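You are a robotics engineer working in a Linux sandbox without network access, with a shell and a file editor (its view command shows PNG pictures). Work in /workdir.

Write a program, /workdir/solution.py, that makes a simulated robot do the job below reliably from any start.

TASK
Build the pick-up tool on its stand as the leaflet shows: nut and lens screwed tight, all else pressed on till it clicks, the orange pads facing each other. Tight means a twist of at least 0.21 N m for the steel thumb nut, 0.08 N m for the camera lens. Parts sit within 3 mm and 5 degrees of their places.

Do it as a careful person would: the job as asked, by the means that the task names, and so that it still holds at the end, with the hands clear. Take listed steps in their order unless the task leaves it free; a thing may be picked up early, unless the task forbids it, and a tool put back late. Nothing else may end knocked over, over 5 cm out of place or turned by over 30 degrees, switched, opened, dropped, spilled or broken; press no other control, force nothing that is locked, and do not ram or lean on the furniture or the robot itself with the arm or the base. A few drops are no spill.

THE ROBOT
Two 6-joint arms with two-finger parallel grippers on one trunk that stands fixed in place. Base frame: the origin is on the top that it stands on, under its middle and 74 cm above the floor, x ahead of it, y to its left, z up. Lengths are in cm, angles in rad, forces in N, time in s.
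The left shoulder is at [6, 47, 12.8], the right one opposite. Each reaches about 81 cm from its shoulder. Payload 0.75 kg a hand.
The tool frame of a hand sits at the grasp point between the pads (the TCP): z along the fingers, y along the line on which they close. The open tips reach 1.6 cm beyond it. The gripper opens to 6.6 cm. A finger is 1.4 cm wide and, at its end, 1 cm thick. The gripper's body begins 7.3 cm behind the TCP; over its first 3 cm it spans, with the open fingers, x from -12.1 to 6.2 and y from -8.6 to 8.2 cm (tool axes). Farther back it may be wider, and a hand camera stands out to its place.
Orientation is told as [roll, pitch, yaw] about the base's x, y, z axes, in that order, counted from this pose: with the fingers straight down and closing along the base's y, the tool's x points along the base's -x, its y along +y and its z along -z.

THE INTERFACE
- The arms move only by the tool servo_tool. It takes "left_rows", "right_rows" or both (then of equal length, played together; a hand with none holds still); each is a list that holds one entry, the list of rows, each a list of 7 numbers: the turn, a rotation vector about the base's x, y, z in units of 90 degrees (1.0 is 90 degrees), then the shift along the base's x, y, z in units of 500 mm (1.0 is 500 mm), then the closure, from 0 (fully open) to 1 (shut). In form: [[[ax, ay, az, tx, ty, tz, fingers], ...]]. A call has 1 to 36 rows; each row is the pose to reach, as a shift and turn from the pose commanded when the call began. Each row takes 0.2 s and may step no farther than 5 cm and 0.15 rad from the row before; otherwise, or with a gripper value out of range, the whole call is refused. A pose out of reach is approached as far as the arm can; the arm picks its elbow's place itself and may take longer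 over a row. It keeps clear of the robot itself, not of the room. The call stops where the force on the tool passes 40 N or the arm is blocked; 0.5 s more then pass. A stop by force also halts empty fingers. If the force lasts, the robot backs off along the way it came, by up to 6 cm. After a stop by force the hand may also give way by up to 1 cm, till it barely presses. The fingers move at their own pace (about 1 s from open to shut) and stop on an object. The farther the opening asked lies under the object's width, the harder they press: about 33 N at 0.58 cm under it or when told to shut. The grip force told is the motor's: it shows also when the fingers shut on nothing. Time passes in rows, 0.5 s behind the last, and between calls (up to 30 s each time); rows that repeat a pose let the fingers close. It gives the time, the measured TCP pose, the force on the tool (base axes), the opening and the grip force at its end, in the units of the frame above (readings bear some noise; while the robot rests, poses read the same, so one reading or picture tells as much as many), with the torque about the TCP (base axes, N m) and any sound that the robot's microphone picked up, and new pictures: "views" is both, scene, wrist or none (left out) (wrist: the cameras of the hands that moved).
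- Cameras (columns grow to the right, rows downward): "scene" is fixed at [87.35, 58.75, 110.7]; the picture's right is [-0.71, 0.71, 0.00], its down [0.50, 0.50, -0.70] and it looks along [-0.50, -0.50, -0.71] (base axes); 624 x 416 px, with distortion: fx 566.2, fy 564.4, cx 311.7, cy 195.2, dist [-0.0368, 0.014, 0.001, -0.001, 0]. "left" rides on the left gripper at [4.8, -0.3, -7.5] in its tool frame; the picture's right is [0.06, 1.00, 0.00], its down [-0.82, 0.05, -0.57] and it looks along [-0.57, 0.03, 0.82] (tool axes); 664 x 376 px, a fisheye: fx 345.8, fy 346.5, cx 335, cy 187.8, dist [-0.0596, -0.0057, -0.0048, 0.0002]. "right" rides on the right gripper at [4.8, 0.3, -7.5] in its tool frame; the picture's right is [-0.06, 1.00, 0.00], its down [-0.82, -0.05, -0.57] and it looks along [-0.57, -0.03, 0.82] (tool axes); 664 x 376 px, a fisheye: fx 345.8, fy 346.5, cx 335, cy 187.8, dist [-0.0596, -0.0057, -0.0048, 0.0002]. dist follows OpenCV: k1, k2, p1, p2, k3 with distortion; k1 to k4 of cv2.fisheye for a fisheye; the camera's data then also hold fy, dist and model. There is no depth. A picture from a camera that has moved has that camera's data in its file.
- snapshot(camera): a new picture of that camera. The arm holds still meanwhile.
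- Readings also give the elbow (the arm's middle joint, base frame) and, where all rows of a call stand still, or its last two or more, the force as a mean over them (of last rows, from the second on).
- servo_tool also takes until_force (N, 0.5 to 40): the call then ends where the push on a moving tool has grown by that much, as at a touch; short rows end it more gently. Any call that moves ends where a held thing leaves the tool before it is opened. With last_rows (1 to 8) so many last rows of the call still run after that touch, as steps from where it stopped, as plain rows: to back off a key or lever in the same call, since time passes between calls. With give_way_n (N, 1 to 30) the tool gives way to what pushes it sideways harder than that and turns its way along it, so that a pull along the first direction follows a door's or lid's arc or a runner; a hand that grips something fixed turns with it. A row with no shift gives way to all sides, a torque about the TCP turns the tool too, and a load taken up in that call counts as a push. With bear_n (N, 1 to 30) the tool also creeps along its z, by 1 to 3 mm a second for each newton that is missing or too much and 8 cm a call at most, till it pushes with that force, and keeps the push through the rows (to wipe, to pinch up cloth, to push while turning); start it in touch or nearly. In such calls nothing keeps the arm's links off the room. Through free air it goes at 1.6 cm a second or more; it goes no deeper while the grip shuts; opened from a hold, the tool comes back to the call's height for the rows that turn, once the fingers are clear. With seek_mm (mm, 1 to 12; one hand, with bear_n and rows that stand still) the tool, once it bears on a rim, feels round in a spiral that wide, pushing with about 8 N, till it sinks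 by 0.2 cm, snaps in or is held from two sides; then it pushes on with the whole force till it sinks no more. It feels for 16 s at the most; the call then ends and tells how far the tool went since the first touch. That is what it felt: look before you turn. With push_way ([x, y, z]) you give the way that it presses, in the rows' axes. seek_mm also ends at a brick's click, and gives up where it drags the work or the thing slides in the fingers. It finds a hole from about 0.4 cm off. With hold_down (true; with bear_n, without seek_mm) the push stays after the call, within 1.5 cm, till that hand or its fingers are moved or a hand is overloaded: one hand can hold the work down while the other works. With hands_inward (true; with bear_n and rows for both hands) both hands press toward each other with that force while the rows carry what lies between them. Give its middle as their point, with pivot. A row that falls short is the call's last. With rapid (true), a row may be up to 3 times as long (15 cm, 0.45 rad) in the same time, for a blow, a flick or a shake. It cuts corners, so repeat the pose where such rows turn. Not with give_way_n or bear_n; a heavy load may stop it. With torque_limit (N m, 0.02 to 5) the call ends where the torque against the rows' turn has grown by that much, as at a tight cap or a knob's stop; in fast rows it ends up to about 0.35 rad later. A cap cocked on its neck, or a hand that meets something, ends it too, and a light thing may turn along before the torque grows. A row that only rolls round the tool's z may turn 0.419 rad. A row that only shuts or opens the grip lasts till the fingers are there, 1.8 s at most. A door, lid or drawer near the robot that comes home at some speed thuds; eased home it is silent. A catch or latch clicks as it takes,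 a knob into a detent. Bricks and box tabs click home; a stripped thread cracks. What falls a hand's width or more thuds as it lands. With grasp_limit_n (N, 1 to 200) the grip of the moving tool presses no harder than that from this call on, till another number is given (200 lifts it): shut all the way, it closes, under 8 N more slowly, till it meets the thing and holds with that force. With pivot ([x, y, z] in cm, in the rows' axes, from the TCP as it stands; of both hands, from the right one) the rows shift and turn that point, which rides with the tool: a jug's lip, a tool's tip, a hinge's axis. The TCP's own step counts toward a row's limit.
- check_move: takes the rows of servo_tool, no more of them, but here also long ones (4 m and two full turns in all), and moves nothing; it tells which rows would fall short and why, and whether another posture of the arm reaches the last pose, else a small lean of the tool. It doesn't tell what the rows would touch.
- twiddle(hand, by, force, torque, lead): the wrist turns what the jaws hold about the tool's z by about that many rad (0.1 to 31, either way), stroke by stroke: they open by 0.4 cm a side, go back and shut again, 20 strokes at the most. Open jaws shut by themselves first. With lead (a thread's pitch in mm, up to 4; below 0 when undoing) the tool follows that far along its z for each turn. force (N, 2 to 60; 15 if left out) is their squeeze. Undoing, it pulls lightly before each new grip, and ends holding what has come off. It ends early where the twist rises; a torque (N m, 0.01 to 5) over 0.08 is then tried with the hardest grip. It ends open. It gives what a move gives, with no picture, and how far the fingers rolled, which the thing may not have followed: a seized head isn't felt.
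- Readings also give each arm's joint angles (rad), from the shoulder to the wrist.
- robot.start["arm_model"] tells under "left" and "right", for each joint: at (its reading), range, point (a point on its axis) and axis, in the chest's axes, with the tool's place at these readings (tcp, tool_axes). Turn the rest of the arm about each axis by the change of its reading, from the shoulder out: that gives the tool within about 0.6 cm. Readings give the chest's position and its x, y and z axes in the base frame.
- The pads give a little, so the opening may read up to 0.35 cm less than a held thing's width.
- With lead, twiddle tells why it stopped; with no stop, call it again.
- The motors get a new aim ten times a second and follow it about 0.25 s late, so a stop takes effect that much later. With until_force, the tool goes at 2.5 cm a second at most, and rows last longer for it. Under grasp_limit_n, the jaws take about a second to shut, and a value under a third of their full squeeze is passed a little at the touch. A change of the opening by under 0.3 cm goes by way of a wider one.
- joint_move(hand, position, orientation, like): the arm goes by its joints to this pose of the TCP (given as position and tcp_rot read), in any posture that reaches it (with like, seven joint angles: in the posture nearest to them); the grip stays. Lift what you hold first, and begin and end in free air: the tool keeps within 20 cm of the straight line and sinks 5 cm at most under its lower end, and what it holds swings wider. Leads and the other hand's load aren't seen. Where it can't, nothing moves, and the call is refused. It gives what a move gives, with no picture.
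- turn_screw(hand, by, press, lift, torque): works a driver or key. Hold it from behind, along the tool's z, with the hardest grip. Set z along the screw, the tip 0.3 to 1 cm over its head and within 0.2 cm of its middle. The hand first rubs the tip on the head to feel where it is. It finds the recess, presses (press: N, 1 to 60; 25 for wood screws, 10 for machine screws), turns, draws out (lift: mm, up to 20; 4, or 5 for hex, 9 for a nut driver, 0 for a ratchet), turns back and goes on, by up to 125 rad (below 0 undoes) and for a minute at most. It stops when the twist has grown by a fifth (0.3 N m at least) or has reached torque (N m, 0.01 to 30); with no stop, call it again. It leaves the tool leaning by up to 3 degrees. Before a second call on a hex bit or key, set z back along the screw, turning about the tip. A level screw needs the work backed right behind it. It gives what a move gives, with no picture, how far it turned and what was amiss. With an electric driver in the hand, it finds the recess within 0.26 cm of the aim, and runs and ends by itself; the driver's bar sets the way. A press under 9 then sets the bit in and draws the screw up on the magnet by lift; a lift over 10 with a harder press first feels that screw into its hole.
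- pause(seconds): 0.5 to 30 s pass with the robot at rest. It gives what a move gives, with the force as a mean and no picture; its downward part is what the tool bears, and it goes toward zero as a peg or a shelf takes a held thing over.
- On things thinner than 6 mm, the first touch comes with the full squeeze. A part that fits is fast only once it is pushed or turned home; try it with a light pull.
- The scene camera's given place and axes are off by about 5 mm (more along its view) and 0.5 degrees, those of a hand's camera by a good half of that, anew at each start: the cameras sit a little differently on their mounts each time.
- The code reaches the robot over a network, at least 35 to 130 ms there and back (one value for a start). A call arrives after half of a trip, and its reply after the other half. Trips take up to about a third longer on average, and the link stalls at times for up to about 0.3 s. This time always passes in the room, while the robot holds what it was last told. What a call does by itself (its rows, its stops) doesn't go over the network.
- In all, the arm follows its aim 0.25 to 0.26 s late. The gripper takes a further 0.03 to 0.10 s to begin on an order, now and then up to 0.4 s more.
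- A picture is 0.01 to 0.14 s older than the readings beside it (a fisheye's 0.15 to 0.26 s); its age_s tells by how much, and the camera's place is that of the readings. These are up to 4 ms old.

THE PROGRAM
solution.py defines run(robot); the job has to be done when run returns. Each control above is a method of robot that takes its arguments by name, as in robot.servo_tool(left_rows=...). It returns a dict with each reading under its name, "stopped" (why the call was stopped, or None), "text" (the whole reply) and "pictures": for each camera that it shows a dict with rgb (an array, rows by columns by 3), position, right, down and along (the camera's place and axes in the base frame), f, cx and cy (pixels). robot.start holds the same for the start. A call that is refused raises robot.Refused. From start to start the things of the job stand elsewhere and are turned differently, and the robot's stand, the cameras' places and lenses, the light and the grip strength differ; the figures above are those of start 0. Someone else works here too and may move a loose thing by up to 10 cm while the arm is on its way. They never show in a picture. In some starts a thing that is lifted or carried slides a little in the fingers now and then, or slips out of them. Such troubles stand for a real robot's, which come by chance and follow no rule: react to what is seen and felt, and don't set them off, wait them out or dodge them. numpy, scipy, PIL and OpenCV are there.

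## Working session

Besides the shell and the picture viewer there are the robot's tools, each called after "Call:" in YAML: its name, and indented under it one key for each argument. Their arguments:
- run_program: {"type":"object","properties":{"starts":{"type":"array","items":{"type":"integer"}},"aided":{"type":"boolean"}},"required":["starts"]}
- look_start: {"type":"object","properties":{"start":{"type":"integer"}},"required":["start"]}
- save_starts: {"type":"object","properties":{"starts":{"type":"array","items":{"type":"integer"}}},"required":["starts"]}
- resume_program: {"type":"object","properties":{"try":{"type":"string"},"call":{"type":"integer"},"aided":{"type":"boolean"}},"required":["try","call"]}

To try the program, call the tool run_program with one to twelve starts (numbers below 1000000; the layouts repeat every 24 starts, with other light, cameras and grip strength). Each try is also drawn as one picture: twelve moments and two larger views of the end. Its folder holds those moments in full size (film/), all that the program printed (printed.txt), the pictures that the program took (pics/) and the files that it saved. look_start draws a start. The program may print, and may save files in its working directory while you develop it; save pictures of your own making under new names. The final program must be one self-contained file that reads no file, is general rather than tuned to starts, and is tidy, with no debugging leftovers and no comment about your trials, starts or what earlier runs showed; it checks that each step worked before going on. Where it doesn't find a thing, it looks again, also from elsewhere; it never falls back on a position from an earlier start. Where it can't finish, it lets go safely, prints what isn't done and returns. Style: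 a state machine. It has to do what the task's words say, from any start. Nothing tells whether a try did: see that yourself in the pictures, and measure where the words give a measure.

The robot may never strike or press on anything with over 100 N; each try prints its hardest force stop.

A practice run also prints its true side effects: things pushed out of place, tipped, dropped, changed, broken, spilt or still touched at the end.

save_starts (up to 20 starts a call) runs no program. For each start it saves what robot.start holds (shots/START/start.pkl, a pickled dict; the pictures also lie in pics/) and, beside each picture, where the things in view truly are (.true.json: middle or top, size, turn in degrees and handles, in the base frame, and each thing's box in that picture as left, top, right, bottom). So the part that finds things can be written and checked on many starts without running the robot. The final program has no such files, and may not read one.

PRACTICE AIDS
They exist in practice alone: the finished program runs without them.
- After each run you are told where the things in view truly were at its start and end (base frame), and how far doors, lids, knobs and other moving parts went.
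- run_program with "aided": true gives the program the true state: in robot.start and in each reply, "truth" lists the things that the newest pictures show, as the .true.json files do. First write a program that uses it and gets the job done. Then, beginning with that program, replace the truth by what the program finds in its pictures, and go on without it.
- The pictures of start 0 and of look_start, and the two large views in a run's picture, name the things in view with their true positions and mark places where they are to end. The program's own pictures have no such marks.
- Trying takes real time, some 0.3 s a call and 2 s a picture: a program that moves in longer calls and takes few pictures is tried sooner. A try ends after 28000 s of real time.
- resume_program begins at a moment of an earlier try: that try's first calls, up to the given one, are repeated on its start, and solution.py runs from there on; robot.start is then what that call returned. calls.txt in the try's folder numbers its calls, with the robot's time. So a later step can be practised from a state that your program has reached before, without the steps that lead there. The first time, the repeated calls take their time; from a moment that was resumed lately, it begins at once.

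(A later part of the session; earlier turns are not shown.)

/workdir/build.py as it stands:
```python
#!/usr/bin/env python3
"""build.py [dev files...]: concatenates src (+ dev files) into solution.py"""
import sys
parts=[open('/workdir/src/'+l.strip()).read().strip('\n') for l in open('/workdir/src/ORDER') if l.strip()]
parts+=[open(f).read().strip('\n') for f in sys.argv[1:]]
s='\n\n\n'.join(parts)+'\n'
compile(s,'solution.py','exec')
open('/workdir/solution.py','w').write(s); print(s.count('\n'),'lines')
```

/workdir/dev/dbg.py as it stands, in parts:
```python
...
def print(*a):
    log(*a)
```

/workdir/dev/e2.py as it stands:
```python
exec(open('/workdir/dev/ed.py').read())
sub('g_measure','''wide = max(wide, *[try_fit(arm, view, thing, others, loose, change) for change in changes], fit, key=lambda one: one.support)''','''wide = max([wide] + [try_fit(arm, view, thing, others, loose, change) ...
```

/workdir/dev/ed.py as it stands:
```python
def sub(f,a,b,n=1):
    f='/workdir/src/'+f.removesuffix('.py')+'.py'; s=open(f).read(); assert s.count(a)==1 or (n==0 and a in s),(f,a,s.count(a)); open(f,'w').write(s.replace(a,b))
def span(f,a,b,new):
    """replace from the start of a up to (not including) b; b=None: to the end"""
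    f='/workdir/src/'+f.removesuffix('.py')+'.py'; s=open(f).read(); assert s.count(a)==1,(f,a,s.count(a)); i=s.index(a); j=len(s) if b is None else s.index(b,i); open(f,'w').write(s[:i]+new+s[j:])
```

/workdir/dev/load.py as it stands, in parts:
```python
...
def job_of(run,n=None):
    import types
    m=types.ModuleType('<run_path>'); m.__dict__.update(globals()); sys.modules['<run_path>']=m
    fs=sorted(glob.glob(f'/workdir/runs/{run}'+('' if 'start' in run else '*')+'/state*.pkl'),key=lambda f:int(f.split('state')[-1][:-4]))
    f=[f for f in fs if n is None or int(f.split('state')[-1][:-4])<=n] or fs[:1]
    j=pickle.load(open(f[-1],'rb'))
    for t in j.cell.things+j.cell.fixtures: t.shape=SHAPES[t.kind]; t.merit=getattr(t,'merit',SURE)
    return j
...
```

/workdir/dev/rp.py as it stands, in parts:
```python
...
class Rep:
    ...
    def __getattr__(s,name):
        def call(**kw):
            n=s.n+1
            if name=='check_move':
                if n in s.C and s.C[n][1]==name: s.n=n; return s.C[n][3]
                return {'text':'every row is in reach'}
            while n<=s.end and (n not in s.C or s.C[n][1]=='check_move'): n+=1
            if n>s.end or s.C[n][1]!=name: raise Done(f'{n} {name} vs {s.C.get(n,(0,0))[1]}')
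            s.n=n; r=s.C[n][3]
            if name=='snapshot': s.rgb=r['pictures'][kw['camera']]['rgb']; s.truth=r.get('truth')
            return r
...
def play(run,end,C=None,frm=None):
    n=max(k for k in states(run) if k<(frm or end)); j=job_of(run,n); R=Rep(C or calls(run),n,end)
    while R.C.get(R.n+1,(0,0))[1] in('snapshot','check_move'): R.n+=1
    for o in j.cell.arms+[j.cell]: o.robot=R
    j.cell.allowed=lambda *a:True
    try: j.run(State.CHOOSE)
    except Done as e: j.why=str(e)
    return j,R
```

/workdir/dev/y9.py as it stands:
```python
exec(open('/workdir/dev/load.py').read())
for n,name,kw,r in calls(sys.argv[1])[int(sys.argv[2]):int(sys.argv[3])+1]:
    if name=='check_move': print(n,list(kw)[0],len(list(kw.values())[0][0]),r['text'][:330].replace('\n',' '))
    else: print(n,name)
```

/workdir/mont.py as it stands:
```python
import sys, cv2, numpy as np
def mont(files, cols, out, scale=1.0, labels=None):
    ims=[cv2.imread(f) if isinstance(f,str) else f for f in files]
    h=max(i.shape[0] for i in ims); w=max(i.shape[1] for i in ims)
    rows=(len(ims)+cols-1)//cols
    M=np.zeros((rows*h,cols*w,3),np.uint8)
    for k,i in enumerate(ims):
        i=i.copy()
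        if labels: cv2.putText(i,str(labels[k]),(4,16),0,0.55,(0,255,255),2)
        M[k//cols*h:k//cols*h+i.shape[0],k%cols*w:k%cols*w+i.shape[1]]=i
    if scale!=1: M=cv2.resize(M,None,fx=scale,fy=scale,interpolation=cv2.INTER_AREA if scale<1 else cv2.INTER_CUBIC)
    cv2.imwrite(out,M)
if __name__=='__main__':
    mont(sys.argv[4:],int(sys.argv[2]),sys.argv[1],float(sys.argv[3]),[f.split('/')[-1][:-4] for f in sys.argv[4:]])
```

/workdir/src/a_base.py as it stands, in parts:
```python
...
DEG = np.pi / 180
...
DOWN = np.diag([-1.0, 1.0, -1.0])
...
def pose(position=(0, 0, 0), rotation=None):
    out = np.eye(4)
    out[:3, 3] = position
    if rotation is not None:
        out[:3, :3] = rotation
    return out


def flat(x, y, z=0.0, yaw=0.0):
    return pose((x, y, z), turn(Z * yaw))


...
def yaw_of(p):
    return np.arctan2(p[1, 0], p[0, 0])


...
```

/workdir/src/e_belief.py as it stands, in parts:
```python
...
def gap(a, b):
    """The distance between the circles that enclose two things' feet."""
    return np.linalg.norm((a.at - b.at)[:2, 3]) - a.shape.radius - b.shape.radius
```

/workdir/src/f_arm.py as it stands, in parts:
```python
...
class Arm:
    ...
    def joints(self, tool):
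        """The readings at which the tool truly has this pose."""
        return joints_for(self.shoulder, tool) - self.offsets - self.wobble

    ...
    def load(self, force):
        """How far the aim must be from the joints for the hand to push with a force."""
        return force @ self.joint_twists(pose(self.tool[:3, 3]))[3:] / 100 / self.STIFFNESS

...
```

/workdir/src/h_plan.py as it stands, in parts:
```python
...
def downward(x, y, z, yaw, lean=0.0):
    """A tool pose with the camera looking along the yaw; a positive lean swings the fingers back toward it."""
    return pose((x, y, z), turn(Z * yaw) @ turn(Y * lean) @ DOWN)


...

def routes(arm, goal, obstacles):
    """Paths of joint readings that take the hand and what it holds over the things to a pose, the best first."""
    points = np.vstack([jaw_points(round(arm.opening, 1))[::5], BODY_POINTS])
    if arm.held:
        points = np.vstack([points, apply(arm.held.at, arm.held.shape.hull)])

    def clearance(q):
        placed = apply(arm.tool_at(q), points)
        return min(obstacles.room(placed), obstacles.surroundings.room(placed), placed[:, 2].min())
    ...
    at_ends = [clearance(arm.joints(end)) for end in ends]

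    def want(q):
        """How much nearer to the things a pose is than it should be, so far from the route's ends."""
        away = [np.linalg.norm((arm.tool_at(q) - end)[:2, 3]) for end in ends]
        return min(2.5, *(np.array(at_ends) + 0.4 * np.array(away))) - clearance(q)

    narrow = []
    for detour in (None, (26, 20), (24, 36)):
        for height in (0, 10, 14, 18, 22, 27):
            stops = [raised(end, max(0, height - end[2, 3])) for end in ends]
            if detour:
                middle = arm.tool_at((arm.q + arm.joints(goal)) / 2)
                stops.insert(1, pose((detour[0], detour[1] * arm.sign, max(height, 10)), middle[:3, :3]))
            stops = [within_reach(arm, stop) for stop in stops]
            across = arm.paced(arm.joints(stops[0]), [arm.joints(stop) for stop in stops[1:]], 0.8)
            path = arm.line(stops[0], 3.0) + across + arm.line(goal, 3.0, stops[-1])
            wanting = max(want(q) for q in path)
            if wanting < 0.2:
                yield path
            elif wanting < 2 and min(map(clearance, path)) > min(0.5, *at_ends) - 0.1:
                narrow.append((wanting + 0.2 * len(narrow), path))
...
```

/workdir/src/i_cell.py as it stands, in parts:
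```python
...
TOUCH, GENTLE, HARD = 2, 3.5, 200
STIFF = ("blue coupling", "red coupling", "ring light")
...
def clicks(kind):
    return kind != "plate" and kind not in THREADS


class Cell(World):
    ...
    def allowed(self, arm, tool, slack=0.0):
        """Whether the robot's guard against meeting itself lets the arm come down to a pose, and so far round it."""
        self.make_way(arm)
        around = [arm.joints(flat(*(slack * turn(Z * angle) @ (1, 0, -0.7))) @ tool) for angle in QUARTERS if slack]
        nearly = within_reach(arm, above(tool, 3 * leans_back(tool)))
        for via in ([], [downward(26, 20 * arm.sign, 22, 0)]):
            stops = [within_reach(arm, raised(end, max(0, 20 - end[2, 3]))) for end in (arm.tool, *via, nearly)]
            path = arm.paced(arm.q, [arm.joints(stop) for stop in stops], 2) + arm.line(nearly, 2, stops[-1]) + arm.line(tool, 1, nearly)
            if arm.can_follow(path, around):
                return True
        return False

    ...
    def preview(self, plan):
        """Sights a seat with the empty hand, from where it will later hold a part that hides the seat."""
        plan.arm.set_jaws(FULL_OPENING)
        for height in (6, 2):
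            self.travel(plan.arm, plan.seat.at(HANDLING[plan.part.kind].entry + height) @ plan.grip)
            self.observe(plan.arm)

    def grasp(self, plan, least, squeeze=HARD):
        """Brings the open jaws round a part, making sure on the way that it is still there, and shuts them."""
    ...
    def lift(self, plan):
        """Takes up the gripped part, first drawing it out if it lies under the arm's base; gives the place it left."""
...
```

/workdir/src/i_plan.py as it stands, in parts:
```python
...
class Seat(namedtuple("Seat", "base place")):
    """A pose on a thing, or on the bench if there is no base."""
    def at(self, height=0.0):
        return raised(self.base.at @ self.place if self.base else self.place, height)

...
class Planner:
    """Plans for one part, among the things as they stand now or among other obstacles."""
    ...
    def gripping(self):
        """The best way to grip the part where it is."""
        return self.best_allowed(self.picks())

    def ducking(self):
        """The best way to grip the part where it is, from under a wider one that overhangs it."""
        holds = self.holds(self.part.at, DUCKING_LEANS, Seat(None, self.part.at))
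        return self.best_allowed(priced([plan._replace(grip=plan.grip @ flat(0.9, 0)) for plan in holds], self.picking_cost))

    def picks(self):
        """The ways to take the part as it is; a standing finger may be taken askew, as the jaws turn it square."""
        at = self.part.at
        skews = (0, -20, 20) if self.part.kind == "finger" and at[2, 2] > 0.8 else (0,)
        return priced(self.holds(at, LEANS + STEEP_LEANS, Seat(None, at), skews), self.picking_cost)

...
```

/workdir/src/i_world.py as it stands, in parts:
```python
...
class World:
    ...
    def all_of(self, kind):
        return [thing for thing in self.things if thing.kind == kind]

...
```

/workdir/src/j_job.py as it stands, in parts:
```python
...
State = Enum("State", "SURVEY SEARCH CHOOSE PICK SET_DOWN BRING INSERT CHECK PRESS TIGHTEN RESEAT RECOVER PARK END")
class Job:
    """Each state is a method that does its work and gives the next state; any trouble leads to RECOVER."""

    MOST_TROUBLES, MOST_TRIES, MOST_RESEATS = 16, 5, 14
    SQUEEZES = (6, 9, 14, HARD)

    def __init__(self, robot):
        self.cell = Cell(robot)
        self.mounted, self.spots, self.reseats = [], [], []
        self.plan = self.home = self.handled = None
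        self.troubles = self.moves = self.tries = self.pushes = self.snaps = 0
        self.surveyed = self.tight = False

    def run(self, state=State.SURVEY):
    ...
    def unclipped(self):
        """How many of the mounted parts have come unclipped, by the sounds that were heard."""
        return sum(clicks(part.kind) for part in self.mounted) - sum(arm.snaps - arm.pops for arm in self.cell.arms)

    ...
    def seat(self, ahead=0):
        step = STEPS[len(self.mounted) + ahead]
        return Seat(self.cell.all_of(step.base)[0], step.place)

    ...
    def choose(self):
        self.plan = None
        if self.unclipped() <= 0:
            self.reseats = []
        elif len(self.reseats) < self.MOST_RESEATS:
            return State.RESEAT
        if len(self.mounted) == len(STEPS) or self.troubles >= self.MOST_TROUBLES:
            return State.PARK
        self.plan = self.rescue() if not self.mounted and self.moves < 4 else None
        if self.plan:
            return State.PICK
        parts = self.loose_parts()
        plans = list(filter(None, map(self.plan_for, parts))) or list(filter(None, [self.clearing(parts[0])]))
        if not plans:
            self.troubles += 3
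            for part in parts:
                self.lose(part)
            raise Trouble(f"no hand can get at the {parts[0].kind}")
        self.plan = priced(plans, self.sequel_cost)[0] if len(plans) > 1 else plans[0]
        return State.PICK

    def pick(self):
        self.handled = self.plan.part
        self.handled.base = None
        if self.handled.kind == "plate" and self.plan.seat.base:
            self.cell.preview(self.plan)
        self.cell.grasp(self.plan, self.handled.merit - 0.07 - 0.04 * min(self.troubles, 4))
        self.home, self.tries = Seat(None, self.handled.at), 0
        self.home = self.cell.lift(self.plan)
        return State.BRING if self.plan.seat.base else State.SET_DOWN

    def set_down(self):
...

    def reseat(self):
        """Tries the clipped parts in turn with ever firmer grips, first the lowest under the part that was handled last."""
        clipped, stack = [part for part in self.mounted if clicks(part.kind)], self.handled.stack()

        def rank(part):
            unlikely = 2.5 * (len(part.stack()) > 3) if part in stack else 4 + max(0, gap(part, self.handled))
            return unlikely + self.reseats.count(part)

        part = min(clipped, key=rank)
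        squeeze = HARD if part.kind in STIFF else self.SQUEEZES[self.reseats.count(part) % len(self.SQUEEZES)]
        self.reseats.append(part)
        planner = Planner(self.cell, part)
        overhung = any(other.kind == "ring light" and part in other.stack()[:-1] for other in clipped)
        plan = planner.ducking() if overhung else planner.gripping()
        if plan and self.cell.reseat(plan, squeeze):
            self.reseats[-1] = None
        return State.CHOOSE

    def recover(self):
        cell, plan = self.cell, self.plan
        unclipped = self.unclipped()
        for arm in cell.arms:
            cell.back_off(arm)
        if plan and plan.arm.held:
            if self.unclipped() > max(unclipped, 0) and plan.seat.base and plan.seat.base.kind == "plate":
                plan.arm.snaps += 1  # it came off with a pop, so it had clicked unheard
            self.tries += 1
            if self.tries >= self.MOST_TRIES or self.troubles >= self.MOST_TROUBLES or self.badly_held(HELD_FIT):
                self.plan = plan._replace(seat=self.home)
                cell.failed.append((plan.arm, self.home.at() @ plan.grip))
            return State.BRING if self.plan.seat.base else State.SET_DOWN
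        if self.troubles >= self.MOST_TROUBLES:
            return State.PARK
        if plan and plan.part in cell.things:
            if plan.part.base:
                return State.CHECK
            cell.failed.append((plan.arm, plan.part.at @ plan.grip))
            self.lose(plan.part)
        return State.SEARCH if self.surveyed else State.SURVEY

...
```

```bash
cd /workdir && cat > /tmp/e.py <<'EOF'
exec(open('/workdir/dev/ed.py').read())
sub('j_job.py','''    SQUEEZES = (6, 9, 14, HARD)
''','')
sub('j_job.py','''        self.mounted, self.spots, self.reseats = [], [], []
        self.plan = self.home = self.handled = None
        self.troubles = self.moves = self.tries = self.pushes = self.snaps = 0
''','''        self.mounted, self.spots, self.touched, self.suspects = [], [], [], []
        self.plan = self.home = None
        self.troubles = self.moves = self.tries = self.pushes = self.snaps = self.reseats = self.unmended = 0
''')
sub('j_job.py','''        if self.unclipped() <= 0:
            self.reseats = []
        elif len(self.reseats) < self.MOST_RESEATS:
            return State.RESEAT
''','''        if self.unclipped() > self.unmended:
            self.suspects = self.suspects if self.reseats else self.likely_loose()
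            if self.suspects and self.reseats < self.MOST_RESEATS:
                return State.RESEAT
        self.reseats, self.unmended = 0, max(self.unclipped(), 0)
''')
sub('j_job.py','''        self.handled = self.plan.part
        self.handled.base = None
        if self.handled.kind == "plate" and self.plan.seat.base:
            self.cell.preview(self.plan)
        self.cell.grasp(self.plan, self.handled.merit - 0.07 - 0.04 * min(self.troubles, 4))
        self.home, self.tries = Seat(None, self.handled.at), 0
        self.home = self.cell.lift(self.plan)
        return State.BRING if self.plan.seat.base else State.SET_DOWN
''','''        part, base = self.plan.part, self.plan.seat.base
        part.base, self.touched = None, (base.stack() if base else []) + [part]
        if part.kind == "plate" and base:
            self.cell.preview(self.plan)
        self.cell.grasp(self.plan, part.merit - 0.07 - 0.04 * min(self.troubles, 4))
        self.home, self.tries = Seat(None, part.at), 0
        self.home = self.cell.lift(self.plan)
        return State.BRING if base else State.SET_DOWN
''')
span('j_job.py','    def reseat(self):','    def recover(self):','''    def likely_loose(self):
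        """The parts that may have come unclipped, each with a squeeze to try; the lowest under the last part is likeliest."""
        clipped = [part for part in self.mounted if clicks(part.kind)]
        stack = [part for part in self.touched if part in clipped]
        beside = sorted((part for part in clipped if part not in stack), key=lambda part: gap(part, self.touched[-1]))
        return ([(part, squeeze) for part in stack[:1] for squeeze in (6, 9, 14)] + [(part, 9) for part in stack[1:]]
                + [(part, HARD) for part in stack[:1] if part.kind == "camera"] + [(part, 9) for part in beside[:3]])

    def reseat(self):
        """Tries the next suspect; where that unclips something more, the part and its lowest base become suspects."""
        part, squeeze = self.suspects.pop(0)
        self.reseats += 1
        planner = Planner(self.cell, part)
        overhung = any(other.kind == "ring light" and part in other.stack()[:-1] for other in self.mounted)
        plan = planner.ducking() if overhung else planner.gripping()
        if plan:
            pops = plan.arm.pops
            clicked = self.cell.reseat(plan, HARD if part.kind in STIFF else squeeze)
            self.suspects = [suspect for suspect in self.suspects if not (clicked and suspect[0] is part)]
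            if plan.arm.pops > pops:
                self.suspects[:0] = [(part, 14), (part.stack()[2], 6), (part.stack()[2], 9)][clicked:]
        return State.CHOOSE

''')
EOF
python3 /tmp/e.py
sed -i "s/if name=='snapshot': s.rgb=r\['pictures'\]\[kw\['camera'\]\]\['rgb'\]; s.truth=r.get('truth')/if r.get('pictures'): s.rgb=list(r['pictures'].values())[0]['rgb']; s.truth=r.get('truth')/" dev/rp.py
sed -i "s/    while R.C.get(R.n+1,(0,0))\[1\] in('snapshot','check_move'): R.n+=1/    while R.C.get(R.n+1,(0,0))[1]=='check_move': R.n+=1/" dev/rp.py
grep -n "job_of" -A12 dev/load.py | head -30; grep -v " see " runs/048_start157/log.txt | cut -c1-200 | sed -n '18,60p'; ls runs/048_start157/*.pkl
```

```text
76:def job_of(run,n=None):
77-    import types
78-    m=types.ModuleType('<run_path>'); m.__dict__.update(globals()); sys.modules['<run_path>']=m
79-    fs=sorted(glob.glob(f'/workdir/runs/{run}'+('' if 'start' in run else '*')+'/state*.pkl'),key=lambda f:int(f.split('state')[-1][:-4]))
80-    f=[f for f in fs if n is None or int(f.split('state')[-1][:-4])<=n] or fs[:1]
81-    j=pickle.load(open(f[-1],'rb'))
82-    for t in j.cell.things+j.cell.fixtures: t.shape=SHAPES[t.kind]; t.merit=getattr(t,'merit',SURE)
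83-    return j
84-def shot_of(W,C,n):
85-    _,name,kw,r=C[n]; a=W.arms[kw['camera']=='right']; last=[c[3] for c in C[:n] if 'left_position' in c[3]][-1]; a.take(last)
86-    v=View(r['pictures'][a.side],a.lens,a.mount,a.opening); v.rgb=r['pictures'][a.side]['rgb']; return Shot(a,a.q,v)
[176 299s]  inserted None [-0.5 -1.   1.1 -0.1  0.2 -0. ] grip 20.0
[179 303s] CHECK plate SEARCH sup0.68 [-0.7 -0.8  0.4  0.1 -0.2 -0.1] true [17.4, 5.9] z4.3 yaw90.0 tilt0
[204 315s] == state178 real 921s nut [-2.  8.] l c24.1 w2.76 101/24>90/24 MOVE to [24.02 30.    0.01] up1.0 (34s)
[208 334s]  merit nut 0.0
[208 334s] Trouble: the nut is not where it was.
[213 340s]  hints nut1.32(-9,4,-0.1,t0)
[223 345s] Trouble: the left hand has no way there.
[231 345s] Trouble: the left hand has no way there.
[239 345s] Trouble: the left hand has no way there.
[247 345s] Trouble: the left hand has no way there.
[255 345s] Trouble: the left hand has no way there.
[263 345s] Trouble: the left hand has no way there.
[271 345s] Trouble: the left hand has no way there.
[279 345s] Trouble: the left hand has no way there.
[287 345s] Trouble: the left hand has no way there.
[295 345s] Trouble: the left hand has no way there.
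[303 345s] Trouble: the left hand has no way there.
[311 345s] Trouble: the left hand has no way there.
[319 345s] Trouble: the left hand has no way there.
[327 345s] Trouble: the left hand has no way there.
[335 345s] Trouble: the left hand has no way there.
[335 345s] Trouble: the left hand has no way there.
[335 345s] Trouble: the left hand has no way there.
[335 345s] Trouble: the left hand has no way there.
[335 345s] Trouble: the left hand has no way there.
[335 345s] Not mounted: nut, blue coupling, red coupling, vacuum block, gripper body, camera, lens, cup, cup, finger, finger, ring light, diffuser
[335 345s] END real 1226
runs/048_start157/calls.pkl
runs/048_start157/state125.pkl
runs/048_start157/state178.pkl
runs/048_start157/state74.pkl
```

```bash
cd /workdir && cat > dev/z13.py <<'EOF'
exec(open('/workdir/dev/load.py').read())
def hy(T): return f"{yaw_of(T@pose((0,0,0),DOWN))/DEG:.0f}/{np.degrees(np.arcsin(np.clip(T[2,0],-1,1))):.0f}"
def desc(p): return None if p is None else f"{p.part.kind} {p.part.at[:2,3].round()} {p.arm.side[0]} c{p.cost:.1f} w{p.width:.2f} {hy(p.part.at@p.grip)}>{hy(p.seat.at()@p.grip)} q{p.arm.joints(p.part.at@p.grip).round(1)}"
j=job_of('048_start157',178); c=j.cell; c.allowed=lambda *a:True
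nut=c.all_of('nut')[0]
for t in c.things: print(t.kind,t.at[:2,3].round(),end='; ')
for xy in [(-2,8),(-8.9,3.7),(-9,0),(-7,-6)]:
    nut.at=flat(*xy); P=Planner(c,nut); print('\n',xy,[desc(p) for p in P.picks()[:4]])
EOF
python3 dev/z13.py; python3 dev/y9.py 048_start157 213 224 | cut -c1-260
```

```text
red coupling [27. 16.]; vacuum block [ 9. 20.]; stand [17.  6.]; blue coupling [28. 11.]; cup [29. 26.]; cup [ 0. 28.]; rest [16. 30.]; finger [ 8. 29.]; ring light [  9. -11.]; camera [ 14. -19.]; plate [17.  6.]; diffuser [  5. -23.]; nut [-2.  8.]; finger [18. 32.]; lens [ 11. -33.]; gripper body [22. 22.]; 
 (-2, 8) ['nut [-2.  8.] l c6.9 w2.75 105/28>105/28 q[-1.9  0.2  2.2  0.7  0.4  2. ]', 'nut [-2.  8.] l c7.0 w2.75 105/24>105/24 q[-1.9  0.2  2.2  0.5  0.5  2.2]', 'nut [-2.  8.] l c7.3 w2.75 105/32>105/32 q[-1.9  0.2  2.3  0.9  0.4  1.7]', 'nut [-2.  8.] l c7.5 w2.75 120/24>120/24 q[-1.9  0.2  2.1  0.6  0.6  1.8]']

 (-8.9, 3.7) ['nut [-9.  4.] l c12.8 w2.75 -150/12>-150/12 q[-2.   0.6  1.4  0.1  1.3  0.6]', 'nut [-9.  4.] r c12.8 w2.75 -150/12>-150/12 q[ 1.9  0.7  1.2 -0.3  1.2 -1.7]', 'nut [-9.  4.] r c14.2 w2.75 30/-12>30/-12 q[ 1.9  0.7  1.2 -0.3  1.2  1.5]', 'nut [-9.  4.] l c14.5 w2.75 30/-12>30/-12 q[-2.   0.6  1.4  0.1  1.3 -2.5]']

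 (-9, 0) ['nut [-9.  0.] l c7.3 w2.75 -165/12>-165/12 q[-2.   0.7  1.2  0.2  1.3  0.9]', 'nut [-9.  0.] r c7.3 w2.75 -165/12>-165/12 q[ 2.   0.6  1.4 -0.3  1.2 -1.4]', 'nut [-9.  0.] r c9.2 w2.75 -120/32>-120/32 q[ 2.1  0.5  1.8 -0.8  0.8 -1.6]', 'nut [-9.  0.] r c9.6 w2.75 60/-36>60/-36 q[ 2.1  0.5  1.8 -0.9  0.7  1.6]']

 (-7, -6) ['nut [-7. -6.] r c5.9 w2.75 -135/12>-135/12 q[ 2.   0.4  1.8 -0.3  0.9 -1.8]', 'nut [-7. -6.] r c6.1 w2.75 -135/24>-135/24 q[ 2.1  0.4  1.9 -0.6  0.9 -1.5]', 'nut [-7. -6.] r c6.2 w2.75 -150/24>-150/24 q[ 2.1  0.4  1.8 -0.5  1.  -1.3]', 'nut [-7. -6.] r c6.3 w2.75 -150/12>-150/12 q[ 2.   0.4  1.7 -0.3  1.  -1.6]']
213 snapshot
214 left_rows 12 left hand would fall short: row 3, 4, 5, 6, 7, 8, 9, 10, 11, 12 (row 3: the arm would meet the robot's body; short by 1.7 cm and 0.227 rad; another posture of the arm reaches the last pose)
215 left_rows 30 left hand would fall short: row 23, 24, 25, 26, 27, 28, 29, 30 (row 23: the arm would meet the robot's body; short by 1.0 cm and 0.052 rad; another posture of the arm reaches the last pose)
216 left_rows 16 left hand would fall short: row 7, 8, 9, 10, 11, 12, 13, 14, 15, 16 (row 7: the arm would meet the robot's body; short by 0.7 cm and 0.279 rad; no clear posture reaches the last pose from here; it does with the tool turned by [0.192, -0.192, 0
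217 left_rows 28 left hand would fall short: row 23, 24, 25, 26, 27, 28 (row 23: the arm would meet the robot's body; short by 4.7 cm and 0.175 rad; no clear posture reaches the last pose from here; it does with the tool turned by [0.192, -0.192, 0.017] rad ab
218 left_rows 4 every row is in reach
219 left_rows 5 every row is in reach
220 servo_tool
221 snapshot
222 left_rows 16 left hand would fall short: row 5, 6, 7, 8, 9, 10, 11, 12, 13, 14, 15, 16 (row 5: the arm would meet the robot's body; short by 0.2 cm and 0.122 rad; no clear posture reaches the last pose from here; it does with the tool turned by [0.192, -0.
223 left_rows 28 left hand would fall short: row 3, 4, 5, 6, 7, 8, 9, 10, 11, 12, 13, 14, 15, 16, 17, 18, 19, 20, 21, 22, 23, 24, 25, 26, 27, 28 (row 3: the arm would meet the robot's body; short by 2.1 cm and 0.192 rad; no clear posture reaches the last pose 
224 left_rows 22 left hand would fall short: row 3, 4, 5, 6, 7, 8, 9, 10, 11, 12, 13, 14, 15, 16, 17, 18, 19, 20, 21, 22 (row 3: the arm would meet the robot's body; short by 0.9 cm and 0.122 rad; another posture of the arm reaches the last pose)
```

```bash
cd /workdir && cat > /tmp/e.py <<'EOF'
exec(open('/workdir/dev/ed.py').read())
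sub('h_plan.py','''def routes(arm, goal, obstacles):''','''def detours(arm, goal):
    """Spots by way of which a hand may go if the direct way is barred; the last is for getting round the pole."""
    behind = any(end[0, 3] < 2 and abs(end[1, 3]) < 16 for end in (arm.tool, goal))
    return [(x, y * arm.sign) for x, y in [(26, 20), (24, 36)] + [(0, 23)] * behind]


def routes(arm, goal, obstacles):''')
sub('h_plan.py','for detour in (None, (26, 20), (24, 36)):','for detour in [None] + detours(arm, goal):')
sub('h_plan.py','pose((detour[0], detour[1] * arm.sign, max(height, 10)), middle[:3, :3])','pose((*detour, max(height, 10)), middle[:3, :3])')
sub('i_cell.py','for via in ([], [downward(26, 20 * arm.sign, 22, 0)]):','for via in [[]] + [[downward(*spot, 22, 0)] for spot in detours(arm, tool)[::2]]:')
EOF
python3 /tmp/e.py; python3 build.py dev/wrap.py dev/dbg.py dev/quiet.py; cp -r src src_bak15; python3 -c "
import ast;ast.parse(open('solution.py').read())"
```

```text
2606 lines
```

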